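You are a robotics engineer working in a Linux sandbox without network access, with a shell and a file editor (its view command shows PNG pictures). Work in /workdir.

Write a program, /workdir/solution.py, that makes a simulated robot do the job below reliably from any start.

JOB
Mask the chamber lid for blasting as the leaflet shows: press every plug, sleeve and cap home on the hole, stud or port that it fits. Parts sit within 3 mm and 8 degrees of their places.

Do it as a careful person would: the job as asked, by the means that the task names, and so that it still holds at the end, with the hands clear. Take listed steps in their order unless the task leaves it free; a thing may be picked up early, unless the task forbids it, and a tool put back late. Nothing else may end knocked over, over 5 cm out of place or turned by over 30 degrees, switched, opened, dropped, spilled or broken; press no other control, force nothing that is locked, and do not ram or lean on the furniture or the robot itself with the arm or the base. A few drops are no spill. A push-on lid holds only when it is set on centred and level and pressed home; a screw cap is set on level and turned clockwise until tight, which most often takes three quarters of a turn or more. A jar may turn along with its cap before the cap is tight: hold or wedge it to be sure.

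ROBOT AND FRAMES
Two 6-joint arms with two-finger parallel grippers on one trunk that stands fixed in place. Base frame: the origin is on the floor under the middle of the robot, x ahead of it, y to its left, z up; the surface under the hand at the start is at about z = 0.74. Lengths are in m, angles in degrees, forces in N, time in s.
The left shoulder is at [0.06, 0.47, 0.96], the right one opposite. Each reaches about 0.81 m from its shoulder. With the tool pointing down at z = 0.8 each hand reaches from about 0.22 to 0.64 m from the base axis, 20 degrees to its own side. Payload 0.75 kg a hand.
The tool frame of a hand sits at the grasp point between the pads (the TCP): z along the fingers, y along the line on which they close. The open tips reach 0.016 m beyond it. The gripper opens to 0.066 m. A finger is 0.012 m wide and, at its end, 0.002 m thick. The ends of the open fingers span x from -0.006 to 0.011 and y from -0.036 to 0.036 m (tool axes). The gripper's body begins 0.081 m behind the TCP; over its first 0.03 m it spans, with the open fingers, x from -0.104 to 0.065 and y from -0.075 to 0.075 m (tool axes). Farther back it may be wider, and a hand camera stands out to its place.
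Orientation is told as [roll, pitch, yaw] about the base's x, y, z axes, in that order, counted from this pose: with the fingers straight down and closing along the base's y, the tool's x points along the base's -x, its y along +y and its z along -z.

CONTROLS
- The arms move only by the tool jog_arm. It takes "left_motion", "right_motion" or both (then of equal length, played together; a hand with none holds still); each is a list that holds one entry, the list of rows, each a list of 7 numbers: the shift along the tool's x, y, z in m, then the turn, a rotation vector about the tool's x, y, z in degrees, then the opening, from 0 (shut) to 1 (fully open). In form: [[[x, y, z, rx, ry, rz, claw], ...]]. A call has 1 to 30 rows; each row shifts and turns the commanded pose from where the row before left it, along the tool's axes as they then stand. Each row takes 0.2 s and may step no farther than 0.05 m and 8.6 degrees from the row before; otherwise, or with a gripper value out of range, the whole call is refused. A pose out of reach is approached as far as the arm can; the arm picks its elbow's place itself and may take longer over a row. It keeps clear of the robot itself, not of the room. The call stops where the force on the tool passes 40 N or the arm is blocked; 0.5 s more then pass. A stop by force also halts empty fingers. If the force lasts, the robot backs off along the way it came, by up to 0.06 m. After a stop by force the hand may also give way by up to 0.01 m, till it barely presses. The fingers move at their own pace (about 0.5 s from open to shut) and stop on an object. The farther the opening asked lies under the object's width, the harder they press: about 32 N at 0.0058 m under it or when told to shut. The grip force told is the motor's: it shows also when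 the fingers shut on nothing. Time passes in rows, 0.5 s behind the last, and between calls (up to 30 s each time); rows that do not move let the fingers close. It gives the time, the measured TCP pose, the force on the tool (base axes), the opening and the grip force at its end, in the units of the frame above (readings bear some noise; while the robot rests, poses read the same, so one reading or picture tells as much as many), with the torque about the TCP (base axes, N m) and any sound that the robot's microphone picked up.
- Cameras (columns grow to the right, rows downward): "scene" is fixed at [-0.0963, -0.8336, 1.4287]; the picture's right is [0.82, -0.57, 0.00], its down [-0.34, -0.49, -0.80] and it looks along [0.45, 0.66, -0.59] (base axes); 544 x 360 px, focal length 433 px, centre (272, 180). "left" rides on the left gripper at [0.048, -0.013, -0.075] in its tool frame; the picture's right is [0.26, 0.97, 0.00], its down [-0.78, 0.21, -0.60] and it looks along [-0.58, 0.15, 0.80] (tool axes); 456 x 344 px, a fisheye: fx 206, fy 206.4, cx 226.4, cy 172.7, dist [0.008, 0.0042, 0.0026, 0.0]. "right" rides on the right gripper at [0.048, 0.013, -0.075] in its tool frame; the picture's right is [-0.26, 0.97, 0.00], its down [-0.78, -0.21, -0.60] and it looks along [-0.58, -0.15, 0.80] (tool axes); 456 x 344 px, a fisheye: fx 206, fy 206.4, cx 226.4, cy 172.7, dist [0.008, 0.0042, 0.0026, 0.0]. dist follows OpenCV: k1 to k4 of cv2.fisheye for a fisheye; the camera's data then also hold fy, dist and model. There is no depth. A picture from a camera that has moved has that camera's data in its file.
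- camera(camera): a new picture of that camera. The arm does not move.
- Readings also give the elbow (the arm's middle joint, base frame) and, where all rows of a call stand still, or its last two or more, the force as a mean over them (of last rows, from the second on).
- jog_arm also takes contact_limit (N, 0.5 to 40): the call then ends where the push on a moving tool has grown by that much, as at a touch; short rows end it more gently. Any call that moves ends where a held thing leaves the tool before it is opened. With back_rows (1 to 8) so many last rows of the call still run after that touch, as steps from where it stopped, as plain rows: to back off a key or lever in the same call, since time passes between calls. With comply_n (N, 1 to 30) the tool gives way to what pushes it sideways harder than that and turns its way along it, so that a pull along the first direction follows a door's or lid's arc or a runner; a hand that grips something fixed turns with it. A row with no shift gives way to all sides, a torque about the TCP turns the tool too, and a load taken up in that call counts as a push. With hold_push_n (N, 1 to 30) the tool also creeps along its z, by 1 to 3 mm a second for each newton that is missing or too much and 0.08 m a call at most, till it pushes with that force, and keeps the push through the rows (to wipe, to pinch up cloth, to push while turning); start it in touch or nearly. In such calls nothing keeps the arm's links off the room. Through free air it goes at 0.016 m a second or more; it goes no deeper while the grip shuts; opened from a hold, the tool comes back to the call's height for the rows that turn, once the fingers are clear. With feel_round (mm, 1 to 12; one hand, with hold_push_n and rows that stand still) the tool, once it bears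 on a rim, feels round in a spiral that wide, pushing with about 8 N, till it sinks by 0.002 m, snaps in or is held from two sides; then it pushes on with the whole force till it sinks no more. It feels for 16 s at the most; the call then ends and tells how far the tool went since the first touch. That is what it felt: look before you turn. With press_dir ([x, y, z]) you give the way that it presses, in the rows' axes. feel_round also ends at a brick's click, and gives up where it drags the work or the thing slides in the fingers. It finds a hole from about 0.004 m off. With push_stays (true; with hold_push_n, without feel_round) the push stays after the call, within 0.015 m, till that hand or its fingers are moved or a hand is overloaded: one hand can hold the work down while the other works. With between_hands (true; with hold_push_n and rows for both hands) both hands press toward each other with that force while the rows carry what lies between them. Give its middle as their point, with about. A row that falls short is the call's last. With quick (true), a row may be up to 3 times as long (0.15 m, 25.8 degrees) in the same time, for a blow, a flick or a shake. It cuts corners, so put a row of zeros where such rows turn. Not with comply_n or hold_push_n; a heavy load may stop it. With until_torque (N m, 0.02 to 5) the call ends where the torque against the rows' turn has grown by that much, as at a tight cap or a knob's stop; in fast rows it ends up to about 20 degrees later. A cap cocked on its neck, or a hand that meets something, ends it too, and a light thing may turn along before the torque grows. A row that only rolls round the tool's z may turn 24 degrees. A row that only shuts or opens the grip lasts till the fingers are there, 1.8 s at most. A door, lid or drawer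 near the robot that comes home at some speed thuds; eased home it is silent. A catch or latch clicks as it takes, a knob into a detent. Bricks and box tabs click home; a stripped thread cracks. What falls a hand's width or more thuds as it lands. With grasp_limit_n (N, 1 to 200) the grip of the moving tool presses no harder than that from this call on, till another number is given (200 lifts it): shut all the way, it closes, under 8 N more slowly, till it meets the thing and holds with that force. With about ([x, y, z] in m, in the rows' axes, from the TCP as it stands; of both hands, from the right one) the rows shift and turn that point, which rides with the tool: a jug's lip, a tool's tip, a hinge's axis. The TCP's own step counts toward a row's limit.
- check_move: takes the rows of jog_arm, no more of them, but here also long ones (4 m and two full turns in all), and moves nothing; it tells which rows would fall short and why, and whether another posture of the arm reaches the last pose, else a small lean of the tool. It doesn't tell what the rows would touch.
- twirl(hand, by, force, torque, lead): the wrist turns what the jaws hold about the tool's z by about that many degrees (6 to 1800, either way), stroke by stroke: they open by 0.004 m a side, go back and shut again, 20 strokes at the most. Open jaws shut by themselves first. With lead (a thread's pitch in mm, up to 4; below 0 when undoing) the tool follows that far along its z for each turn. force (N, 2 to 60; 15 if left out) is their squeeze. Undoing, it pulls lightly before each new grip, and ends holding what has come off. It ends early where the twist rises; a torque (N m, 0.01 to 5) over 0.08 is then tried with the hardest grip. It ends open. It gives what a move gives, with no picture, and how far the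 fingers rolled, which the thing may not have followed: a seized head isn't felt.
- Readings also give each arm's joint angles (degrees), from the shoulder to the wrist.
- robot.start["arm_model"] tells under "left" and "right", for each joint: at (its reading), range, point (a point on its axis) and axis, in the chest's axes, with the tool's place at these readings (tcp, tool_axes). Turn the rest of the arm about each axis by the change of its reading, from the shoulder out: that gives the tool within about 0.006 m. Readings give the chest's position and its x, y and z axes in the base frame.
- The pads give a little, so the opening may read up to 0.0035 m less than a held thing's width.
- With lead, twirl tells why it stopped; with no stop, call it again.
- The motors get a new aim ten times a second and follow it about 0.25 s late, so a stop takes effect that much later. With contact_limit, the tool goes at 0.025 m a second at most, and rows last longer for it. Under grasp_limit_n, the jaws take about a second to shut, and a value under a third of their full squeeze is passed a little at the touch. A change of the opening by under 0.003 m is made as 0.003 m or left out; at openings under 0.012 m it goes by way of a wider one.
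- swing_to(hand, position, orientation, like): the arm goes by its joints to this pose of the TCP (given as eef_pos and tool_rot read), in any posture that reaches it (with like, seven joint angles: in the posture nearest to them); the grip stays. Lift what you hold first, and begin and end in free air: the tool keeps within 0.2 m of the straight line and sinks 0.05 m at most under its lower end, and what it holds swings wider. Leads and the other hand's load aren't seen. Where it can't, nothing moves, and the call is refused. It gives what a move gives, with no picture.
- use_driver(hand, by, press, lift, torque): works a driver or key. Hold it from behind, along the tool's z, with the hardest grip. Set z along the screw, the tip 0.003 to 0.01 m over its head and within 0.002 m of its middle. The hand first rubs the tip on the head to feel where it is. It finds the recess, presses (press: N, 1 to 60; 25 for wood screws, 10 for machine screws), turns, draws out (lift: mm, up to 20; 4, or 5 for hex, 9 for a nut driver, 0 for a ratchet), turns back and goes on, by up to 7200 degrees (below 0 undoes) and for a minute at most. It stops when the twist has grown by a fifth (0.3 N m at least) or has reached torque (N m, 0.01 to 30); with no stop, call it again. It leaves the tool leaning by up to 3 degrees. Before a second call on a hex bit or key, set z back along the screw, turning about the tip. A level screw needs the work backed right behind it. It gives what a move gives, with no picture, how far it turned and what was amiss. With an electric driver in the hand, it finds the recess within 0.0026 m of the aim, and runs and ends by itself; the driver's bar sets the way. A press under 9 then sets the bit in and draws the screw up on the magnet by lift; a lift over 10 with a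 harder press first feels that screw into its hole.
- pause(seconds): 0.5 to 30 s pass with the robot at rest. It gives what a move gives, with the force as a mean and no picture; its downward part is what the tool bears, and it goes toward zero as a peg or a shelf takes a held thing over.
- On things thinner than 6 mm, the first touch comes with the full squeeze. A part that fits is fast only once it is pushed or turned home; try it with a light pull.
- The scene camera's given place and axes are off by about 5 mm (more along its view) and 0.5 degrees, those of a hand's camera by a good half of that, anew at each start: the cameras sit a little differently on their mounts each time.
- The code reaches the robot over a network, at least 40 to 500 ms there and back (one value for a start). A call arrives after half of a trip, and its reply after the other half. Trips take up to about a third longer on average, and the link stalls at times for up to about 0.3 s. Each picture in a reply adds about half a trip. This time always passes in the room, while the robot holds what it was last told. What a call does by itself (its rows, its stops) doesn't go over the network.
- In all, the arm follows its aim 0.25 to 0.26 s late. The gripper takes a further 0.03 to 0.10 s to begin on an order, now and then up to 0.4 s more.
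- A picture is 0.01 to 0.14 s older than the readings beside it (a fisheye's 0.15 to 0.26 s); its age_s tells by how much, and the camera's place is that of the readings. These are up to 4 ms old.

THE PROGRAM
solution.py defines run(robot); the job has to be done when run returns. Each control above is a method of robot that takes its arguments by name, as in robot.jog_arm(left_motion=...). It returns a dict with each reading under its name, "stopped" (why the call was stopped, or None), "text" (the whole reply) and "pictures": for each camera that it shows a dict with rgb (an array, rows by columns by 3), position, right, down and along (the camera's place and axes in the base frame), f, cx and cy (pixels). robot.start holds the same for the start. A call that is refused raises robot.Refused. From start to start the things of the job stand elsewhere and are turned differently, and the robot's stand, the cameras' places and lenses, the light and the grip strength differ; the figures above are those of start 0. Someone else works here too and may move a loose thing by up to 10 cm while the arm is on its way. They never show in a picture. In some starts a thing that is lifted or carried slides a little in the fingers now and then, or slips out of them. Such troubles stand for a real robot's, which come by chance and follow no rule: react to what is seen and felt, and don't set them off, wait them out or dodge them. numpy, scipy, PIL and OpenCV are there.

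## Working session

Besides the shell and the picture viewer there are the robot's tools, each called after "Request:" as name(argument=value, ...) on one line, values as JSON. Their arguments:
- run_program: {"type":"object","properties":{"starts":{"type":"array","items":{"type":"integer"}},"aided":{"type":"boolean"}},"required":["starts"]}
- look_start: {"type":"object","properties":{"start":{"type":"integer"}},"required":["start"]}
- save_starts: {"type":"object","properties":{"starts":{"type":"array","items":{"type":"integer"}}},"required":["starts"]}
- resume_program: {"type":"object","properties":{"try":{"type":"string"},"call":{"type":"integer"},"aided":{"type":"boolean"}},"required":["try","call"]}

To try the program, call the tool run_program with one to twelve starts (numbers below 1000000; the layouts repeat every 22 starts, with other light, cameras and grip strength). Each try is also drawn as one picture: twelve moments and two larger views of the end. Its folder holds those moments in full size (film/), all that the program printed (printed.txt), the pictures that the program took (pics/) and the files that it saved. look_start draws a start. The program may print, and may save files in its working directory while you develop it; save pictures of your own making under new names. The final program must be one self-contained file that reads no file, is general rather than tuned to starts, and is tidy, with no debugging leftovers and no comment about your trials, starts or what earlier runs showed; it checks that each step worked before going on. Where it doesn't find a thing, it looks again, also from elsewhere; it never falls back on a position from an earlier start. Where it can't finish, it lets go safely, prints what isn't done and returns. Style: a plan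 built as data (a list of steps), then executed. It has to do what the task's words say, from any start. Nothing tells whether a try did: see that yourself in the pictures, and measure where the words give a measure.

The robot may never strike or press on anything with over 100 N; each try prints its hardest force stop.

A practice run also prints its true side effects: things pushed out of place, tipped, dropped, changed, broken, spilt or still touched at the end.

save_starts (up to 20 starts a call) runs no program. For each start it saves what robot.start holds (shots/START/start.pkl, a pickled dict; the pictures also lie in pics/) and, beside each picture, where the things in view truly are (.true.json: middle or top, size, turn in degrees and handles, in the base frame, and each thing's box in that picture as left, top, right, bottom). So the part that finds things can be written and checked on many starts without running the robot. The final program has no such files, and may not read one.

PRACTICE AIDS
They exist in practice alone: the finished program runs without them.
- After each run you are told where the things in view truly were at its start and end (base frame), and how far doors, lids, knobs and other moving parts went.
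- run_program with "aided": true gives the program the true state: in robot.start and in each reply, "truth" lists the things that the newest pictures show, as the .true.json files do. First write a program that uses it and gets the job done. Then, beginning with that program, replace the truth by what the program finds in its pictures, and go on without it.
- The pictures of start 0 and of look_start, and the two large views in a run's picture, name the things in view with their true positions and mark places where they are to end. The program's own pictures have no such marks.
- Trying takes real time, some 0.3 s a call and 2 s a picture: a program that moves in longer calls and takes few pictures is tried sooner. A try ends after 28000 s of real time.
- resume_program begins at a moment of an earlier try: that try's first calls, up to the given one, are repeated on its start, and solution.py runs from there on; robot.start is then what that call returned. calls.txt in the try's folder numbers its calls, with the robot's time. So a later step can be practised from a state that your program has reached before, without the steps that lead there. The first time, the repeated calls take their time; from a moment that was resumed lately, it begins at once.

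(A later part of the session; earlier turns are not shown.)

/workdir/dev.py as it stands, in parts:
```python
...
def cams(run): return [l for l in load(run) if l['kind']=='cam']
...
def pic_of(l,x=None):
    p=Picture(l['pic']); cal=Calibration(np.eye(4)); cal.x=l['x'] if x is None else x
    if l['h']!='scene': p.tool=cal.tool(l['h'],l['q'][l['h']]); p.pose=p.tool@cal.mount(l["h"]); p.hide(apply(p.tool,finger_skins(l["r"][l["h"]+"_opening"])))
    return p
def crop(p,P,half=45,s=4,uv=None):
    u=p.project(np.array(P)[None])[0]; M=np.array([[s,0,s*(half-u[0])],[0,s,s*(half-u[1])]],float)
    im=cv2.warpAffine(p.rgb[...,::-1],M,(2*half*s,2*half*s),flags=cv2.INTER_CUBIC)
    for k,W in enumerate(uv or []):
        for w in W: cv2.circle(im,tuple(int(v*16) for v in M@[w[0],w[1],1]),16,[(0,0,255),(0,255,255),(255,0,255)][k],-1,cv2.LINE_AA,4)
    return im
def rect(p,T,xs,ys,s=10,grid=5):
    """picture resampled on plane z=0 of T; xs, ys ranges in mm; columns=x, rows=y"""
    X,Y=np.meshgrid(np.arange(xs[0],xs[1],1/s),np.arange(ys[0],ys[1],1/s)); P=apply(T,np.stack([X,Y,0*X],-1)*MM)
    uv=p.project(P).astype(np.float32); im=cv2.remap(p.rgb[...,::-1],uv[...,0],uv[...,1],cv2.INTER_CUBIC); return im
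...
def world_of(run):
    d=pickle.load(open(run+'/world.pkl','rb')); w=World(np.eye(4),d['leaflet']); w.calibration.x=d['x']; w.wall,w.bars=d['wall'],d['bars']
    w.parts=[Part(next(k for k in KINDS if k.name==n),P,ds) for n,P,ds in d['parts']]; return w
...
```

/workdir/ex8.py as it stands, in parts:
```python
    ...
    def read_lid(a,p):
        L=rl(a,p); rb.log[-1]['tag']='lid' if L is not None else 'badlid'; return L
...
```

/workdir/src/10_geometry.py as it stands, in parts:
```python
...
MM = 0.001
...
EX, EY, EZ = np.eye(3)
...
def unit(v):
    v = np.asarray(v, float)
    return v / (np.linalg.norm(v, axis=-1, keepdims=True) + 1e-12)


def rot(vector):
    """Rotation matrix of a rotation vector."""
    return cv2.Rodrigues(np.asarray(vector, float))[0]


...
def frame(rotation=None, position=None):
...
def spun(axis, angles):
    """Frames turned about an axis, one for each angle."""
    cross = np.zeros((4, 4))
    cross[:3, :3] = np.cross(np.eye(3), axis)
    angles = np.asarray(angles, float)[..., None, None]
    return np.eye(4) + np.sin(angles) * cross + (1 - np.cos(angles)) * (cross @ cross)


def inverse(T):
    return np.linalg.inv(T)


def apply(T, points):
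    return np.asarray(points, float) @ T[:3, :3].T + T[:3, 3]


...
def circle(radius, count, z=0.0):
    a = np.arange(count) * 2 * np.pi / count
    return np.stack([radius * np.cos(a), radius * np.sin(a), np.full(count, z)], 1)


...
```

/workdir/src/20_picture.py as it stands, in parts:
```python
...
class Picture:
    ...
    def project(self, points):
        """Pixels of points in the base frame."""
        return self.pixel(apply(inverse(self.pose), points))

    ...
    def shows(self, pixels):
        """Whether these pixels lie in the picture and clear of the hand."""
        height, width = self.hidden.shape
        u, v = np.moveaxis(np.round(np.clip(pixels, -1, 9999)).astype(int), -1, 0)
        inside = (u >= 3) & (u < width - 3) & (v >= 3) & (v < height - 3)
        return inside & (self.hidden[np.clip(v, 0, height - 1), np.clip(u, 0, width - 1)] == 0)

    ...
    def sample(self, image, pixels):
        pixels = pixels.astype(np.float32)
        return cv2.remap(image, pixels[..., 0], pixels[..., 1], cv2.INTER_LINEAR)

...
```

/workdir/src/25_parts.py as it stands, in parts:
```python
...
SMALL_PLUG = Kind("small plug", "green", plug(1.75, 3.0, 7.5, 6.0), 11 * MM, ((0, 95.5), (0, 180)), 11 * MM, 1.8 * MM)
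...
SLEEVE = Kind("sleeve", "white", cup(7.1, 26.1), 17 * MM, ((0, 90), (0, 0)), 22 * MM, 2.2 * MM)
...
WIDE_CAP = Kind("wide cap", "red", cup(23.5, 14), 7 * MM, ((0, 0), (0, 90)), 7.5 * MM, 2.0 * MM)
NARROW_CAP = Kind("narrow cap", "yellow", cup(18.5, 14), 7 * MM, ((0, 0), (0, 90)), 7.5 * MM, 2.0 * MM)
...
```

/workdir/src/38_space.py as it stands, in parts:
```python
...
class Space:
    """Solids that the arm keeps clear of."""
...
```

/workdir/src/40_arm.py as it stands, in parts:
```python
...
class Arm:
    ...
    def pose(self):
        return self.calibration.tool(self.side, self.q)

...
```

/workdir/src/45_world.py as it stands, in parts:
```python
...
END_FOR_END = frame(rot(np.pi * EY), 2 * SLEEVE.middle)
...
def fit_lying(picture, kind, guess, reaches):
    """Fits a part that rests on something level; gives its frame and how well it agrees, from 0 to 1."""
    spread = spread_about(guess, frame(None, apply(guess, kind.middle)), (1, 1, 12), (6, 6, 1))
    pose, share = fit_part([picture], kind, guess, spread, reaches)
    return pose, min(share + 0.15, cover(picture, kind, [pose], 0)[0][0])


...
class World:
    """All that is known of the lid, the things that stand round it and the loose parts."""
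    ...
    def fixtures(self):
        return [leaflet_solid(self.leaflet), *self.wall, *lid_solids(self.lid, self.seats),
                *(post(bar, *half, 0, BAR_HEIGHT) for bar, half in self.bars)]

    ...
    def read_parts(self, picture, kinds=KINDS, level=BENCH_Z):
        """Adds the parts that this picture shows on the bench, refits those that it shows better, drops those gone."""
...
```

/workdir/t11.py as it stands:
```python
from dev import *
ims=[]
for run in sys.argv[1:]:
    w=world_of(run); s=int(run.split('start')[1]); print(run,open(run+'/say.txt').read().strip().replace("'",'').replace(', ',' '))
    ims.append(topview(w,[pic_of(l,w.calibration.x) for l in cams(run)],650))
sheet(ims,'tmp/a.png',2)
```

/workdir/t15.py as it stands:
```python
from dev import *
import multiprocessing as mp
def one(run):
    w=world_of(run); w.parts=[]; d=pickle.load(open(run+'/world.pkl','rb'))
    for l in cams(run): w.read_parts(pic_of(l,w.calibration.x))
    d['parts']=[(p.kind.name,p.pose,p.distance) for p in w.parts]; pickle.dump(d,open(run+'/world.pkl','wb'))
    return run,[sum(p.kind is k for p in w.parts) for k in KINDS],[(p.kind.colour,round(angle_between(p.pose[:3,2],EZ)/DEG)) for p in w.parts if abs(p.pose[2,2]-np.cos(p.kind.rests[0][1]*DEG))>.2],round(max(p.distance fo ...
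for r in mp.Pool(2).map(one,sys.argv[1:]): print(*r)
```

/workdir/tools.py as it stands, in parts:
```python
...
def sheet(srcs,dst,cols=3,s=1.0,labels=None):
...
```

Request:
run_program(starts=[6,9,11,12,17,18,19,21])

```text
start 6: the program ran to its end; ended at 197 s after 70 calls; force stops 0; side effects: none; picture: runs/022_start6/film.png
truly, at the start (base frame, m): small masking plug middle [0.449, 0.252, 0.747], turned -160.0 degrees; small masking plug middle [0.609, 0.174, 0.747], turned -153.0 degrees; small masking plug middle [0.546, 0.151, 0.747], turned 175.0 degrees; small masking plug middle [0.343, 0.012, 0.747], turned -87.0 degrees; large masking plug middle [0.313, -0.428, 0.749], turned 163.0 degrees; large masking plug middle [0.504, -0.225, 0.749], turned 113.0 degrees; large masking plug middle [0.534, -0.341, 0.749], turned -117.0 degrees; stud sleeve middle [0.595, 0.089, 0.747], turned -92.0 degrees; stud sleeve middle [0.399, 0.362, 0.747], turned -177.0 degrees; slot plug middle [0.538, -0.24, 0.749], turned -63.0 degrees; wide port cap middle [0.599, 0.326, 0.747], turned -98.0 degrees; wide port cap middle [0.464, -0.365, 0.747], turned -79.0 degrees; narrow port cap middle [0.328, 0.25, 0.747], turned -24.0 degrees; narrow port cap middle [0.325, -0.324, 0.747], turned 122.0 degrees
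truly, at the end (base frame, m): small masking plug middle [0.449, 0.252, 0.747], turned -160.0 degrees; small masking plug middle [0.609, 0.174, 0.747], turned -153.0 degrees; small masking plug middle [0.546, 0.151, 0.747], turned 175.0 degrees; small masking plug middle [0.343, 0.012, 0.747], turned -87.0 degrees; large masking plug middle [0.313, -0.428, 0.749], turned 163.0 degrees; stud sleeve middle [0.595, 0.089, 0.747], turned -92.0 degrees; stud sleeve middle [0.399, 0.362, 0.747], turned -177.0 degrees; wide port cap middle [0.599, 0.326, 0.747], turned -98.0 degrees; wide port cap middle [0.464, -0.365, 0.747], turned -79.0 degrees; narrow port cap middle [0.328, 0.25, 0.747], turned -24.0 degrees; narrow port cap middle [0.325, -0.324, 0.747], turned 122.0 degrees; filament middle [0.44, 0.649, 0.756], turned -90.0 degrees; pole rod middle [0.525, 0.687, 0.782], turned -90.0 degrees; pole rod middle [0.525, 0.739, 0.782], turned -90.0 degrees

start 9: the program ran to its end; ended at 207 s after 73 calls; force stops 0; side effects: none; picture: runs/022_start9/film.png
truly, at the start (base frame, m): small masking plug middle [0.507, 0.429, 0.747], turned -159.0 degrees; small masking plug middle [0.272, 0.189, 0.747], turned 145.0 degrees; small masking plug middle [0.269, 0.401, 0.747], turned 172.0 degrees; small masking plug middle [0.521, 0.262, 0.747], turned 125.0 degrees; large masking plug middle [0.456, -0.214, 0.749], turned 1.0 degrees; large masking plug middle [0.319, -0.024, 0.749], turned 143.0 degrees; large masking plug middle [0.384, -0.336, 0.749], turned 7.0 degrees; stud sleeve middle [0.286, 0.336, 0.747], turned 5.0 degrees; stud sleeve middle [0.358, 0.136, 0.747], turned 4.0 degrees; slot plug middle [0.455, -0.288,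 0.749], turned 8.0 degrees; wide port cap middle [0.29, 0.084, 0.747], turned 64.0 degrees; wide port cap middle [0.57, 0.045, 0.747], turned -117.0 degrees; narrow port cap middle [0.629, 0.258, 0.747], turned -162.0 degrees; narrow port cap middle [0.303, -0.202, 0.747], turned -47.0 degrees; leaflet middle [0.617, -0.278, 0.873], turned -96.0 degrees
truly, at the end (base frame, m): small masking plug middle [0.272, 0.189, 0.747], turned 145.0 degrees; small masking plug middle [0.269, 0.401, 0.747], turned 172.0 degrees; large masking plug middle [0.456, -0.214, 0.749], turned 1.0 degrees; large masking plug middle [0.319, -0.024, 0.749], turned 143.0 degrees; large masking plug middle [0.384, -0.336, 0.749], turned 7.0 degrees; stud sleeve middle [0.286, 0.336, 0.747], turned 5.0 degrees; stud sleeve middle [0.358, 0.136, 0.747], turned 4.0 degrees; slot plug middle [0.455, -0.288, 0.749], turned 8.0 degrees; wide port cap middle [0.29, 0.084, 0.747], turned 64.0 degrees; wide port cap middle [0.57, 0.045, 0.747], turned -117.0 degrees; narrow port cap middle [0.629, 0.258, 0.747], turned -162.0 degrees; narrow port cap middle [0.303, -0.202, 0.747], turned -47.0 degrees; pole rod middle [0.475, 0.737, 0.782], turned -90.0 degrees; leaflet middle [0.617, -0.278, 0.873], turned -96.0 degrees

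start 11: the program ran to its end; ended at 181 s after 65 calls; force stops 0; side effects: none; picture: runs/022_start11/film.png
truly, at the start (base frame, m): small masking plug middle [0.559, 0.354, 0.747], turned 3.0 degrees; small masking plug middle [0.443, 0.28, 0.747], turned 145.0 degrees; small masking plug middle [0.553, 0.311, 0.747], turned 98.0 degrees; small masking plug middle [0.608, 0.176, 0.747], turned -112.0 degrees; large masking plug middle [0.61, 0.018, 0.749], turned 126.0 degrees; large masking plug middle [0.357, -0.334, 0.749], turned 177.0 degrees; large masking plug middle [0.521, -0.242, 0.749], turned 51.0 degrees; stud sleeve middle [0.674, 0.088, 0.747], turned 82.0 degrees; stud sleeve middle [0.411, 0.087, 0.747], turned 37.0 degrees; slot plug middle [0.354, 0.107, 0.749], turned 106.0 degrees; wide port cap middle [0.369, 0.517, 0.747], turned 3.0 degrees; wide port cap middle [0.542, -0.175, 0.747], turned -33.0 degrees; narrow port cap middle [0.633, 0.355, 0.747], turned 117.0 degrees; narrow port cap middle [0.314, -0.282, 0.747], turned -170.0 degrees
truly, at the end (base frame, m): small masking plug middle [0.559, 0.354, 0.747], turned 3.0 degrees; small masking plug middle [0.553, 0.311, 0.747], turned 98.0 degrees; small masking plug middle [0.608, 0.176, 0.747], turned -112.0 degrees; large masking plug middle [0.61, 0.018, 0.749], turned 126.0 degrees; large masking plug middle [0.357, -0.334, 0.749], turned 177.0 degrees; large masking plug middle [0.521, -0.242, 0.749], turned 51.0 degrees; stud sleeve middle [0.674, 0.088, 0.747], turned 82.0 degrees; stud sleeve middle [0.411, 0.087, 0.747], turned 37.0 degrees; slot plug middle [0.354, 0.107, 0.749], turned 106.0 degrees; wide port cap middle [0.369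, 0.517, 0.747], turned 3.0 degrees; wide port cap middle [0.542, -0.175, 0.747], turned -33.0 degrees; narrow port cap middle [0.633, 0.355, 0.747], turned 117.0 degrees; narrow port cap middle [0.314, -0.282, 0.747], turned -170.0 degrees

start 12: the program ran to its end; ended at 176 s after 69 calls; force stops 0; side effects: none; picture: runs/022_start12/film.png
truly, at the start (base frame, m): small masking plug middle [0.587, 0.184, 0.747], turned -22.0 degrees; small masking plug middle [0.397, 0.033, 0.747], turned -56.0 degrees; small masking plug middle [0.26, 0.247, 0.747], turned 136.0 degrees; small masking plug middle [0.615, -0.139, 0.747], turned -120.0 degrees; large masking plug middle [0.346, -0.205, 0.749], turned -123.0 degrees; large masking plug middle [0.287, -0.441, 0.749], turned 22.0 degrees; large masking plug middle [0.477, -0.51, 0.749], turned 13.0 degrees; stud sleeve middle [0.268, -0.055, 0.747], turned 117.0 degrees; stud sleeve middle [0.561, -0.151, 0.747], turned -114.0 degrees; slot plug middle [0.434, -0.341, 0.749], turned 170.0 degrees; wide port cap middle [0.282, -0.128, 0.747], turned -42.0 degrees; wide port cap middle [0.294, -0.286, 0.747], turned -153.0 degrees; narrow port cap middle [0.274, 0.085, 0.747], turned 114.0 degrees; narrow port cap middle [0.482, -0.449, 0.747], turned -132.0 degrees; leaflet middle [0.664, -0.425, 0.873], turned -90.0 degrees
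truly, at the end (base frame, m): small masking plug middle [0.587, 0.184, 0.747], turned -22.0 degrees; small masking plug middle [0.397, 0.033, 0.747], turned -56.0 degrees; small masking plug middle [0.615, -0.139, 0.747], turned -120.0 degrees; large masking plug middle [0.346, -0.205, 0.749], turned -123.0 degrees; large masking plug middle [0.287, -0.441, 0.749], turned 22.0 degrees; large masking plug middle [0.477, -0.51, 0.749], turned 13.0 degrees; stud sleeve middle [0.268, -0.055, 0.747], turned 117.0 degrees; stud sleeve middle [0.561, -0.151, 0.747], turned -114.0 degrees; slot plug middle [0.434, -0.341, 0.749], turned 170.0 degrees; wide port cap middle [0.282, -0.128, 0.747], turned -42.0 degrees; wide port cap middle [0.294, -0.286, 0.747], turned -153.0 degrees; narrow port cap middle [0.274, 0.085, 0.747], turned 114.0 degrees; narrow port cap middle [0.482, -0.449, 0.747], turned -132.0 degrees; leaflet middle [0.664, -0.425, 0.873], turned -90.0 degrees

start 17: the program ran to its end; ended at 238 s after 77 calls; force stops 0; side effects: none; picture: runs/022_start17/film.png
truly, at the start (base frame, m): small masking plug middle [0.425, 0.285, 0.747], turned 112.0 degrees; small masking plug middle [0.368, 0.303, 0.747], turned 97.0 degrees; small masking plug middle [0.341, 0.036, 0.747], turned 121.0 degrees; small masking plug middle [0.308, 0.215, 0.747], turned 132.0 degrees; large masking plug middle [0.281, -0.213, 0.749], turned -23.0 degrees; large masking plug middle [0.509, -0.355, 0.749], turned -11.0 degrees; large masking plug middle [0.402, -0.383, 0.749], turned 22.0 degrees; stud sleeve middle [0.558, 0.202, 0.747], turned 110.0 degrees; stud sleeve middle [0.298, -0.129, 0.747], turned -174.0 degrees; slot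 plug middle [0.309, -0.035, 0.749], turned -37.0 degrees; wide port cap middle [0.505, 0.117, 0.747], turned -5.0 degrees; wide port cap middle [0.289, -0.477, 0.747], turned 120.0 degrees; narrow port cap middle [0.401, 0.136, 0.747], turned 70.0 degrees; narrow port cap middle [0.436, -0.295, 0.747], turned -92.0 degrees; leaflet middle [0.66, -0.334, 0.873], turned -90.0 degrees
truly, at the end (base frame, m): small masking plug middle [0.425, 0.285, 0.747], turned 112.0 degrees; small masking plug middle [0.368, 0.303, 0.747], turned 97.0 degrees; small masking plug middle [0.341, 0.036, 0.747], turned 121.0 degrees; small masking plug middle [0.308, 0.215, 0.747], turned 132.0 degrees; large masking plug middle [0.281, -0.213, 0.749], turned -23.0 degrees; large masking plug middle [0.402, -0.383, 0.749], turned 22.0 degrees; stud sleeve middle [0.558, 0.202, 0.747], turned 110.0 degrees; stud sleeve middle [0.298, -0.129, 0.747], turned -174.0 degrees; slot plug middle [0.309, -0.035, 0.749], turned -37.0 degrees; wide port cap middle [0.505, 0.117, 0.747], turned -5.0 degrees; wide port cap middle [0.289, -0.477, 0.747], turned 120.0 degrees; narrow port cap middle [0.401, 0.136, 0.747], turned 70.0 degrees; narrow port cap middle [0.436, -0.295, 0.747], turned -92.0 degrees; leaflet middle [0.66, -0.334, 0.873], turned -90.0 degrees

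start 18: the program ran to its end; ended at 203 s after 67 calls; force stops 0; side effects: none; picture: runs/022_start18/film.png
truly, at the start (base frame, m): small masking plug middle [0.637, 0.189, 0.747], turned -39.0 degrees; small masking plug middle [0.33, 0.253, 0.747], turned -177.0 degrees; small masking plug middle [0.611, 0.112, 0.747], turned 33.0 degrees; small masking plug middle [0.531, 0.194, 0.747], turned 107.0 degrees; large masking plug middle [0.314, -0.112, 0.749], turned -55.0 degrees; large masking plug middle [0.509, -0.226, 0.749], turned 119.0 degrees; large masking plug middle [0.493, -0.339, 0.749], turned -96.0 degrees; stud sleeve middle [0.522, 0.338, 0.747], turned 4.0 degrees; stud sleeve middle [0.378, 0.112, 0.747], turned 76.0 degrees; slot plug middle [0.529, -0.25, 0.749], turned -53.0 degrees; wide port cap middle [0.338, -0.024, 0.747], turned -162.0 degrees; wide port cap middle [0.491, -0.461, 0.747], turned -9.0 degrees; narrow port cap middle [0.468, 0.315, 0.747], turned -163.0 degrees; narrow port cap middle [0.634, -0.035, 0.747], turned -121.0 degrees
truly, at the end (base frame, m): small masking plug middle [0.637, 0.189, 0.747], turned -39.0 degrees; small masking plug middle [0.33, 0.253, 0.747], turned -177.0 degrees; small masking plug middle [0.611, 0.112, 0.747], turned 33.0 degrees; small masking plug middle [0.531, 0.194, 0.747], turned 107.0 degrees; large masking plug middle [0.314, -0.112, 0.749], turned -55.0 degrees; stud sleeve middle [0.522, 0.338, 0.747], turned 4.0 degrees; stud sleeve middle [0.378, 0.112, 0.747], turned 76.0 degrees; wide port cap middle [0.338, -0.024, 0.747], turned -162.0 degrees; wide port cap middle [0.491, -0.461, 0.747], turned -9.0 degrees; narrow port cap middle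 [0.468, 0.315, 0.747], turned -163.0 degrees; narrow port cap middle [0.634, -0.035, 0.747], turned -121.0 degrees

start 19: the program ran to its end; ended at 224 s after 75 calls; force stops 0; side effects: none; picture: runs/022_start19/film.png
truly, at the start (base frame, m): small masking plug middle [0.597, 0.174, 0.747], turned 103.0 degrees; small masking plug middle [0.357, 0.336, 0.747], turned 77.0 degrees; small masking plug middle [0.431, 0.173, 0.747], turned -173.0 degrees; small masking plug middle [0.309, 0.243, 0.747], turned 154.0 degrees; large masking plug middle [0.383, -0.024, 0.749], turned 90.0 degrees; large masking plug middle [0.593, 0.023, 0.749], turned 140.0 degrees; large masking plug middle [0.347, -0.175, 0.749], turned 93.0 degrees; stud sleeve middle [0.529, 0.252, 0.747], turned 10.0 degrees; stud sleeve middle [0.369, 0.059, 0.747], turned -35.0 degrees; slot plug middle [0.314, -0.096, 0.749], turned 89.0 degrees; wide port cap middle [0.731, 0.218, 0.747], turned 60.0 degrees; wide port cap middle [0.346, 0.129, 0.747], turned -69.0 degrees; narrow port cap middle [0.459, 0.403, 0.747], turned -118.0 degrees; narrow port cap middle [0.479, -0.333, 0.747], turned -8.0 degrees; leaflet middle [0.694, -0.277, 0.873], turned -89.0 degrees
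truly, at the end (base frame, m): small masking plug middle [0.597, 0.174, 0.747], turned 103.0 degrees; small masking plug middle [0.357, 0.336, 0.747], turned 77.0 degrees; small masking plug middle [0.431, 0.173, 0.747], turned -173.0 degrees; small masking plug middle [0.309, 0.243, 0.747], turned 154.0 degrees; large masking plug middle [0.383, -0.024, 0.749], turned 90.0 degrees; large masking plug middle [0.593, 0.023, 0.749], turned 140.0 degrees; large masking plug middle [0.347, -0.175, 0.749], turned 93.0 degrees; stud sleeve middle [0.529, 0.252, 0.747], turned 10.0 degrees; stud sleeve middle [0.369, 0.059, 0.747], turned -35.0 degrees; slot plug middle [0.314, -0.096, 0.749], turned 89.0 degrees; wide port cap middle [0.731, 0.218, 0.747], turned 60.0 degrees; wide port cap middle [0.346, 0.129, 0.747], turned -69.0 degrees; narrow port cap middle [0.459, 0.403, 0.747], turned -118.0 degrees; narrow port cap middle [0.479, -0.333, 0.747], turned -8.0 degrees; leaflet middle [0.694, -0.277, 0.873], turned -89.0 degrees; pole rod middle [0.525, 0.737, 0.782], turned -90.0 degrees

start 21: the program ran to its end; ended at 211 s after 75 calls; force stops 0; side effects: none; picture: runs/022_start21/film.png
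truly, at the start (base frame, m): small masking plug middle [0.531, 0.076, 0.747], turned -41.0 degrees; small masking plug middle [0.401, 0.022, 0.747], turned -142.0 degrees; small masking plug middle [0.551, 0.16, 0.747], turned 106.0 degrees; small masking plug middle [0.47, 0.157, 0.747], turned 30.0 degrees; large masking plug middle [0.325, -0.128, 0.749], turned 58.0 degrees; large masking plug middle [0.411, -0.393, 0.749], turned -129.0 degrees; large masking plug middle [0.458, -0.48, 0.749], turned 128.0 degrees; stud sleeve middle [0.577, -0.105, 0.747], turned 29.0 degrees; stud sleeve middle [0.268, 0.201, 0.747], turned 24.0 degrees; slot plug middle [0.286, -0.51, 0.749], turned -16.0 degrees; wide port cap middle [0.476, 0.304, 0.747], turned -102.0 degrees; wide port cap middle [0.4, -0.334, 0.747], turned -176.0 degrees; narrow port cap middle [0.283, 0.13, 0.747], turned -155.0 degrees; narrow port cap middle [0.29, -0.231, 0.747], turned -110.0 degrees; leaflet middle [0.668, -0.393, 0.873], turned -90.0 degrees
truly, at the end (base frame, m): small masking plug middle [0.531, 0.076, 0.747], turned -41.0 degrees; small masking plug middle [0.401, 0.022, 0.747], turned -142.0 degrees; small masking plug middle [0.551, 0.16, 0.747], turned 106.0 degrees; large masking plug middle [0.325, -0.128, 0.749], turned 58.0 degrees; large masking plug middle [0.411, -0.393, 0.749], turned -129.0 degrees; large masking plug middle [0.458, -0.48, 0.749], turned 128.0 degrees; stud sleeve middle [0.577, -0.105, 0.747], turned 29.0 degrees; stud sleeve middle [0.268, 0.201, 0.747], turned 24.0 degrees; slot plug middle [0.286, -0.51, 0.749], turned -16.0 degrees; wide port cap middle [0.4, -0.334, 0.747], turned -176.0 degrees; narrow port cap middle [0.283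, 0.13, 0.747], turned -155.0 degrees; narrow port cap middle [0.29, -0.231, 0.747], turned -110.0 degrees; pole rod middle [0.475, 0.587, 0.782], turned -90.0 degrees; leaflet middle [0.668, -0.393, 0.873], turned -90.0 degrees
```

```bash
cd /workdir
for r in runs/022_*; do echo $r $(cat $r/say.txt); done
cat > t14.py <<'EOF'
from dev import *
ims=[];lab=[]
for run in sys.argv[1:]:
    w=world_of(run); s=int(run.split('start')[1]); F=Space(w.fixtures())
    for l in cams(run):
        if not l['tag'].startswith('end'): continue
        i,e=map(int,l['tag'].split()[1:]); part=w.parts[i]; p=pic_of(l)
        P,q=fit_lying(p,SLEEVE,part.pose,(8,5,4,3,2,2)); T=(P,P@END_FOR_END)[e]
        c=-unit(p.pose[:3,3]-T[:3,3])@T[:3,2]
        g=p.sharp.mean(2); m=lambda r:np.median(p.sample(g,p.project(apply(T,circle(r*MM,16)))[None]))
        ims.append(crop(p,part.middle,30,3,[p.project(apply(T,circle(7*MM,12)))])); lab.append('%d.%d q%.2f c%.2f %.2f'%(s,i,q,c,m(1.2)/m(5.8)))
sheet(ims,'tmp/a.png',8,labels=lab)
EOF
python t14.py runs/022_start*
```

```text
runs/022_start11 cpu 18 [4, 3, 2, 1, 2, 2] 2 1 0
runs/022_start12 cpu 16 [4, 3, 2, 1, 2, 2] 2 1 0
runs/022_start17 cpu 23 [4, 2, 2, 1, 2, 2] 2 1 0
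runs/022_start18 cpu 17 [4, 3, 2, 1, 2, 2] 2 1 0
runs/022_start19 cpu 19 [4, 3, 3, 1, 2, 2] 2 1 0
runs/022_start21 cpu 16 [4, 3, 2, 1, 2, 2] 2 1 0
runs/022_start6 cpu 18 [4, 4, 2, 1, 2, 2] 2 1 0
runs/022_start9 cpu 18 [4, 3, 2, 1, 2, 2] 2 1 0
```

View /workdir/tmp/a.png

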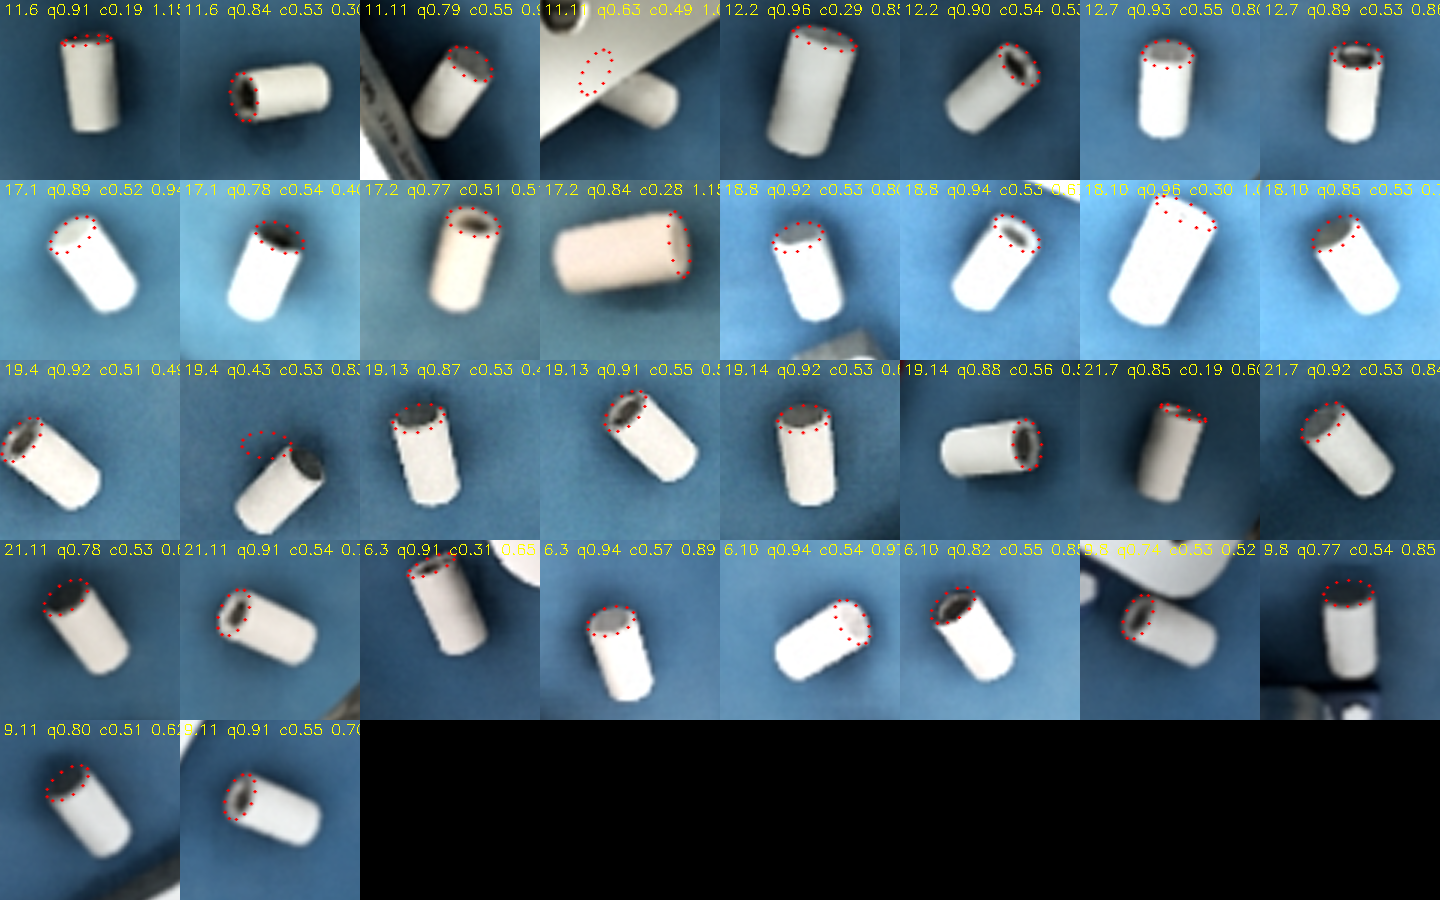

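```bash
cd /workdir && cat >> src/25_parts.py <<'EOF'


def bore_darkness(picture, end):
    """How much darker than its rim the middle of a sleeve's end is: near 0 if closed, 0.3 or more if open.

    `end` lies in that face with z into the sleeve. Gives None where the picture does not show the face well.
    """
    step, radius = 0.5 * MM, SLEEVE.half[0]
    eye = apply(inverse(end), picture.pose[:3, 3])
    facing = -unit(eye)[2]
    v, u = np.mgrid[-36:37, -26:27] * step
    pixels = picture.project(apply(end @ spun(EZ, np.arctan2(eye[1], eye[0])), np.stack([v, u, 0 * u], -1)))
    if facing < 0.25 or not picture.shows(pixels[12:-12, 4:-4]).all():
        return None
    image, v, u = picture.sample(picture.sharp, pixels), v[12:-12, 4:-4], u[12:-12, 4:-4]
    out, blur = np.hypot(u, v), 0.7 * np.linalg.norm(eye) / picture.focal[0] / step
    wall = (out >= radius) & (v > 0) & (abs(u) < radius)
    regions = [out < 4 * MM, (out >= 4 * MM) & (out < radius), wall, wall * u / radius, wall * (u / radius) ** 2,
               (out >= radius) & ~wall & (u > 0), (out >= radius) & ~wall & (u <= 0)]
    used = np.hypot(u, 0.8 * v) < radius + 2.5 * MM
    design = np.stack([cv2.GaussianBlur(region.astype(float), (0, 0), blur, sigmaY=blur / facing)[used]
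                       for region in regions], 1)
    windows = np.array([image[row:row + len(u), column:column + u.shape[1]][used]
                        for row in range(25) for column in range(9)])
    colours = np.linalg.pinv(design) @ windows
    bore, rim = colours[((design @ colours - windows) ** 2).sum((1, 2)).argmin(), :2].mean(1)
    return 1 - (bore + 15) / (max(rim, 0) + 15)
EOF
sed -i "s/lab.append.*/b=bore_darkness(p,T); lab.append('%d q%.2f c%.2f %s'%(s,q,c,None if b is None else round(b,2)))/" t14.py; python t14.py runs/022_start*
```

```text
(no output)
```

View /workdir/tmp/a.png

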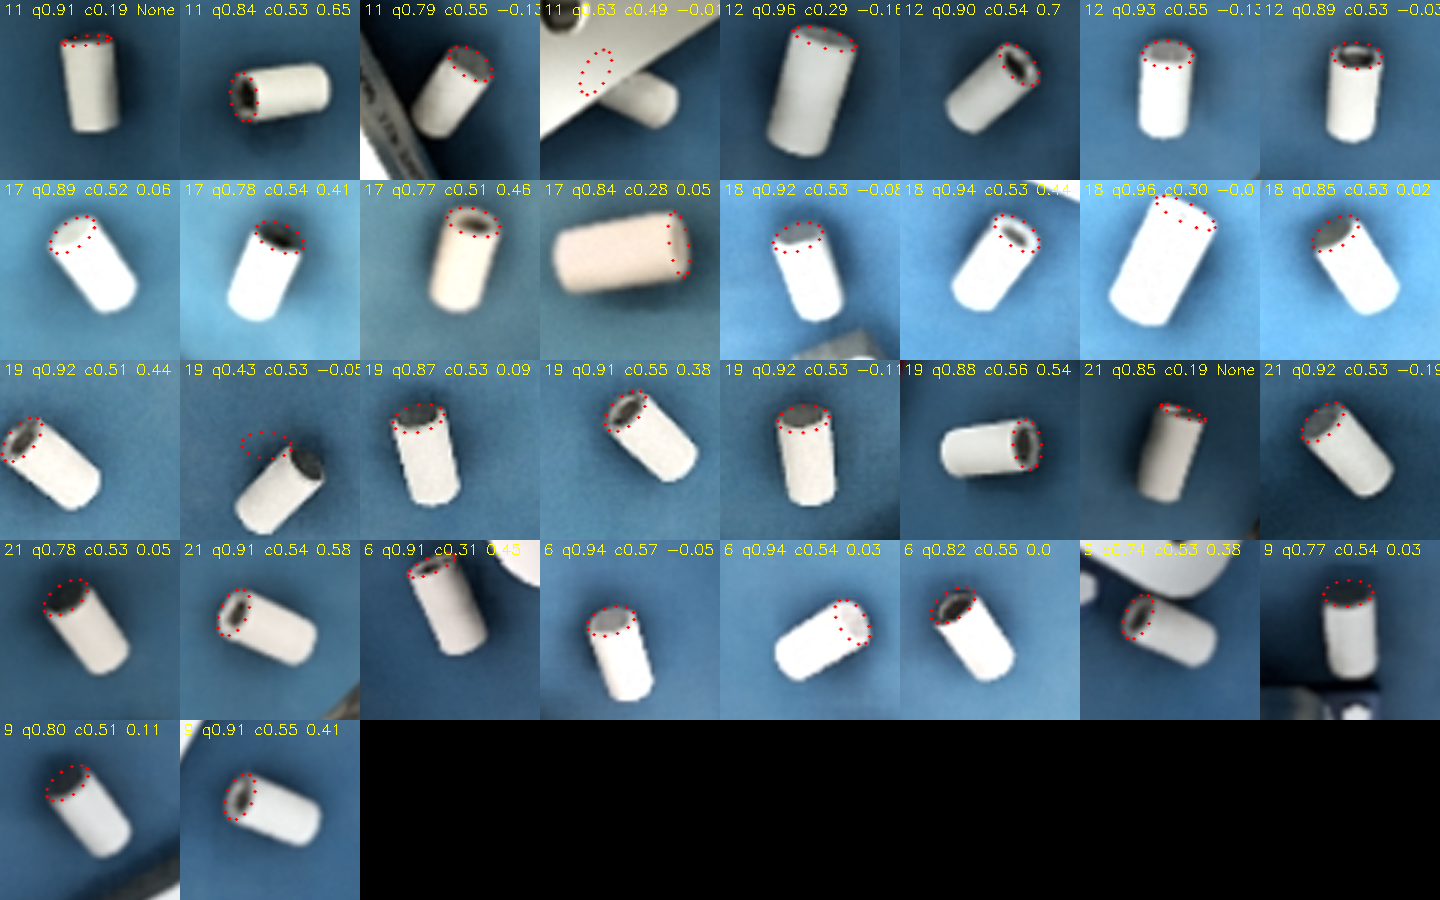

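```bash
cd /workdir && cat > t16.py <<'EOF'
from dev import *
D=[]
for run in sorted(glob.glob('runs/022*')):
    w=world_of(run); s=int(run.split('start')[1])
    for l in cams(run):
        if not l['tag'].startswith('end'): continue
        i,e=map(int,l['tag'].split()[1:]); part=w.parts[i]; p=pic_of(l)
        P,q=fit_lying(p,SLEEVE,part.pose,(8,5,4,3,2,2)); T=(P,P@END_FOR_END)[e]
        D.append((s,p,T))
ims=[];lab=[]
for s,p,end in D:
    eye = apply(inverse(end), p.pose[:3, 3]); im=rect(p,end @ spun(EZ, np.arctan2(eye[1], eye[0])+np.pi/2),(-12,12),(-14,14),7)
    b=bore_darkness(p,end); ims.append(im); lab.append('%d %s'%(s,None if b is None else round(b,2)))
sheet(ims,'tmp/a.png',9,labels=lab)
EOF
python t16.py
```

```text
(no output)
```

View /workdir/tmp/a.png

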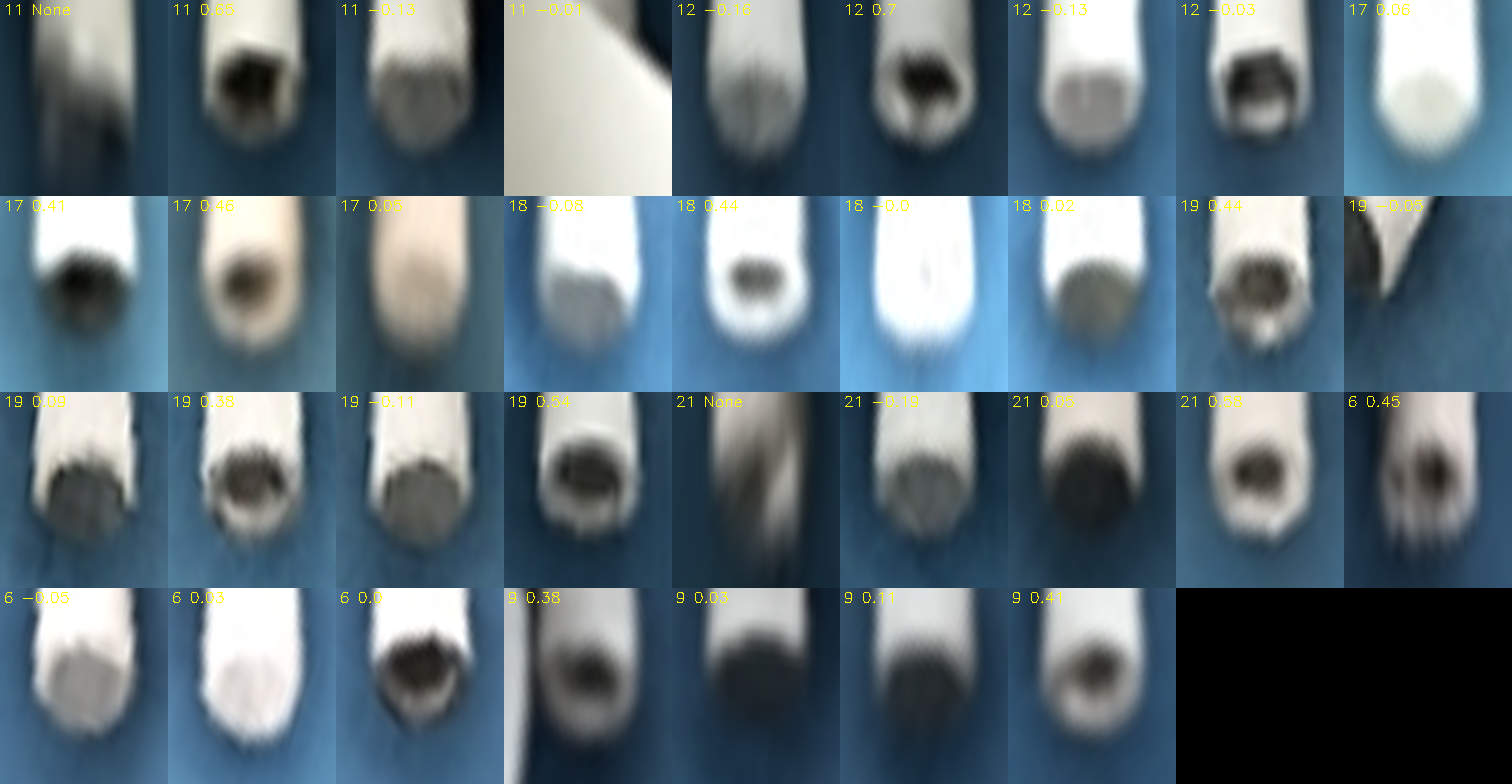

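```bash
cd /workdir && python - <<'EOF'
s=open('src/25_parts.py').read()
s=s[:s.index('def bore_darkness')]+'''def bore_darkness(picture, end):
    """How much darker than the lip below it the middle of a sleeve's end is: near 0 if that end is closed.

    `end` lies in that face with z into the sleeve. Gives None where the picture does not show the face well.
    """
    eye = apply(inverse(end), picture.pose[:3, 3])
    up, across = np.mgrid[10:-15:-0.5, -2:2.1:0.5] * MM
    pixels = picture.project(apply(end @ spun(EZ, np.arctan2(eye[1], eye[0])), np.stack([up, across, 0 * up], -1)))
    if unit(eye)[2] > -0.25 or not picture.shows(pixels).all():
        return None
    red, _, blue = cv2.GaussianBlur(picture.sample(picture.sharp, pixels), (0, 0), 2).mean(1).T
    behind = min(red[-4:].sum() / (blue[-4:].sum() + 1), 0.6)
    white = np.maximum(red - behind * blue, 0)[:-8] / (1 - behind)
    return float(((white - np.minimum.accumulate(white)) / (white + 15)).max())
'''
open('src/25_parts.py','w').write(s)
EOF
cat >> t16.py <<'EOF'
print(lab)
EOF
python t16.py
```

```text
['11 None', '11 0.51', '11 0.01', '11 0.01', '12 0.0', '12 0.66', '12 0.0', '12 0.49', '17 0.0', '17 0.29', '17 0.36', '17 0.0', '18 0.0', '18 0.41', '18 0.01', '18 0.0', '19 0.41', '19 0.2', '19 0.0', '19 0.42', '19 0.0', '19 0.48', '21 None', '21 0.01', '21 0.0', '21 0.54', '6 0.26', '6 0.0', '6 0.0', '6 0.47', '9 0.49', '9 0.0', '9 0.0', '9 0.44']
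```

```bash
cd /workdir; python t11.py runs/022_start{17,19,6,18} >/dev/null
```

```text
(no output)
```

View /workdir/tmp/a.png

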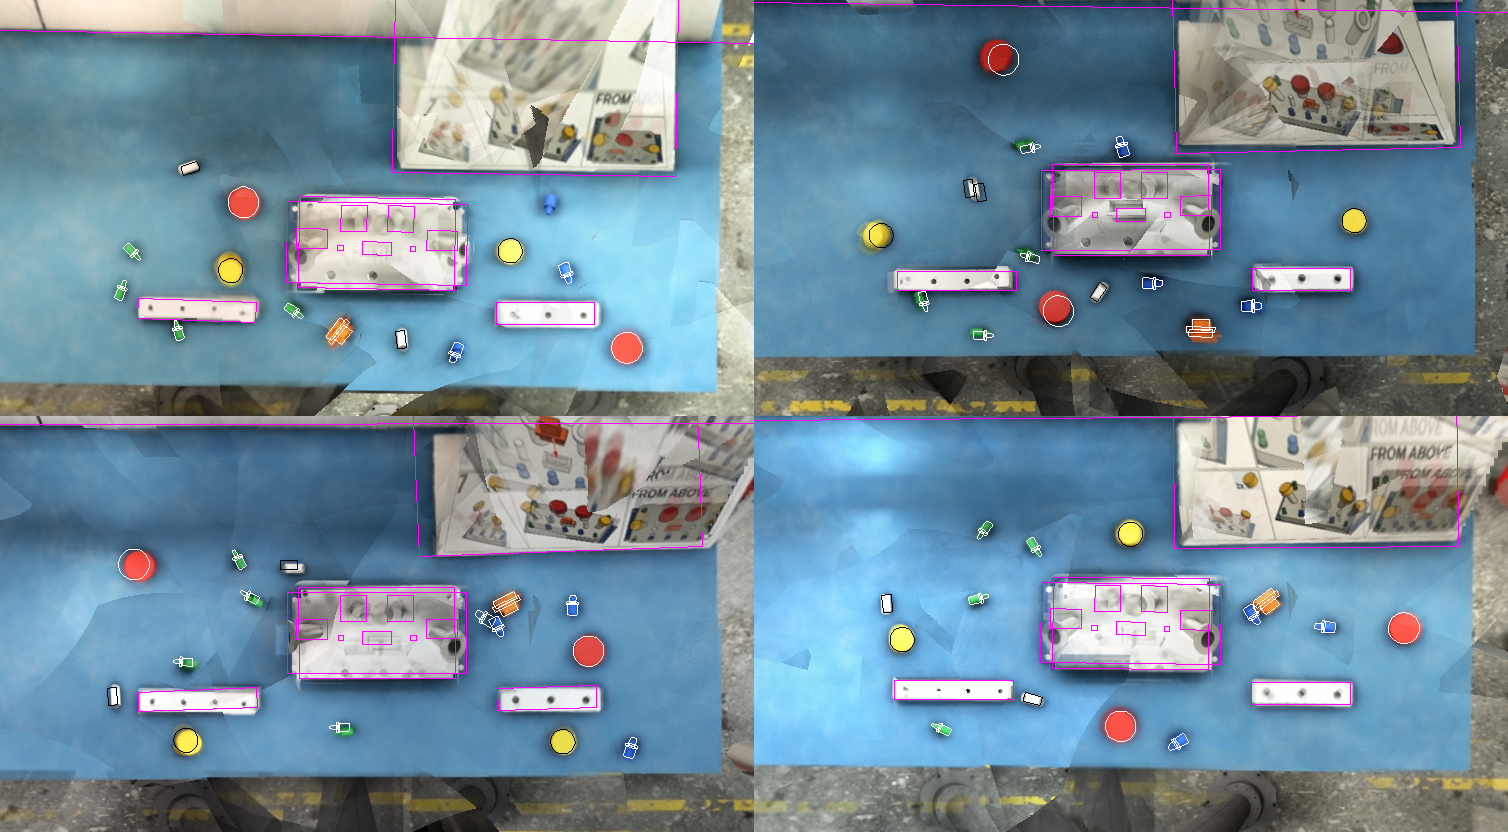

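```bash
cd /workdir && cat > t17.py <<'EOF'
from dev import *
import multiprocessing as mp
class FA:
    def __init__(s,l): s.side=l['h']; s.q=l['q'][l['h']]
def scatter(w,L,x):
    F=Space(w.fixtures()); obs=[]
    ww=World(w.lid,w.leaflet); ww.calibration.x=x; ww.bars=w.bars
    for l in L:
        ww.parts=[]; p=pic_of(l,x); ww.read_parts(p,(WIDE_CAP,NARROW_CAP,SMALL_PLUG)); obs+=[(q.kind,q.middle) for q in ww.parts if q.distance<.36]
    d=[np.linalg.norm(a[1]-b[1]) for a,b in itertools.combinations(obs,2) if a[0] is b[0] and np.linalg.norm(a[1]-b[1])<.03]
    return (np.percentile(d,[50,90,100])/MM).round(1)
def one(run):
    w=world_of(run); L=[l for l in cams(run) if not l['tag'].startswith('end')]; x0=w.calibration.x.copy()
    first=L[0]['x']; w2=World(frame(rot(first[0]*EZ),np.r_[first[1:3],.776]),w.leaflet); n=''
    for l in L:
        p=pic_of(l,w2.calibration.x); r=w2.read_lid(FA(l),p); n+='.' if r is None else 'L' if l['tag']=='lid' else 's'
    return run,n,scatter(w,L,x0),scatter(w,L,w2.calibration.x),((w2.calibration.x-x0)[1:4]/MM).round(1)
for r in mp.Pool(2).map(one,sys.argv[1:]): print(*r)
EOF
time python t17.py runs/022_start{19,6,17,9} runs/021_start{20,3}
```

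```text
runs/022_start19 LLLLLL.s..s..sLLLLLLss.s. [2.1 3.1 3.9] [2.3 3.7 4.9] [-0.   0.1  0.8]
runs/022_start6 LLLLLLs.s..sLLLLLL....ss. [1.7 2.6 3.1] [1.5 2.8 3.7] [ 1.  -1.1 -0.5]
runs/022_start17 LLLLLL..s..LLLLLL....s.s... [1.4 5.6 6.9] [1.3 4.7 6. ] [ 0.6 -0.4 -0.5]
runs/022_start9 LLLLLL...ss.LLLLLL........s [ 1.3  2.9 10. ] [ 1.2  2.7 10. ] [ 0.2  0.2 -0.2]
runs/021_start20 LLLLLL.s.s.LLL.LLL.s... [1.  2.5 4.3] [1.  2.4 4.6] [-0.2  0.6 -0.2]
runs/021_start3 LLLLLL.....sLLLLLL.s... [0.8 1.6 3.6] [1.1 3.1 4.8] [-0.4  0.5  0.6]
real	0m47.081s
user	1m27.755s
sys	0m0.838s
```

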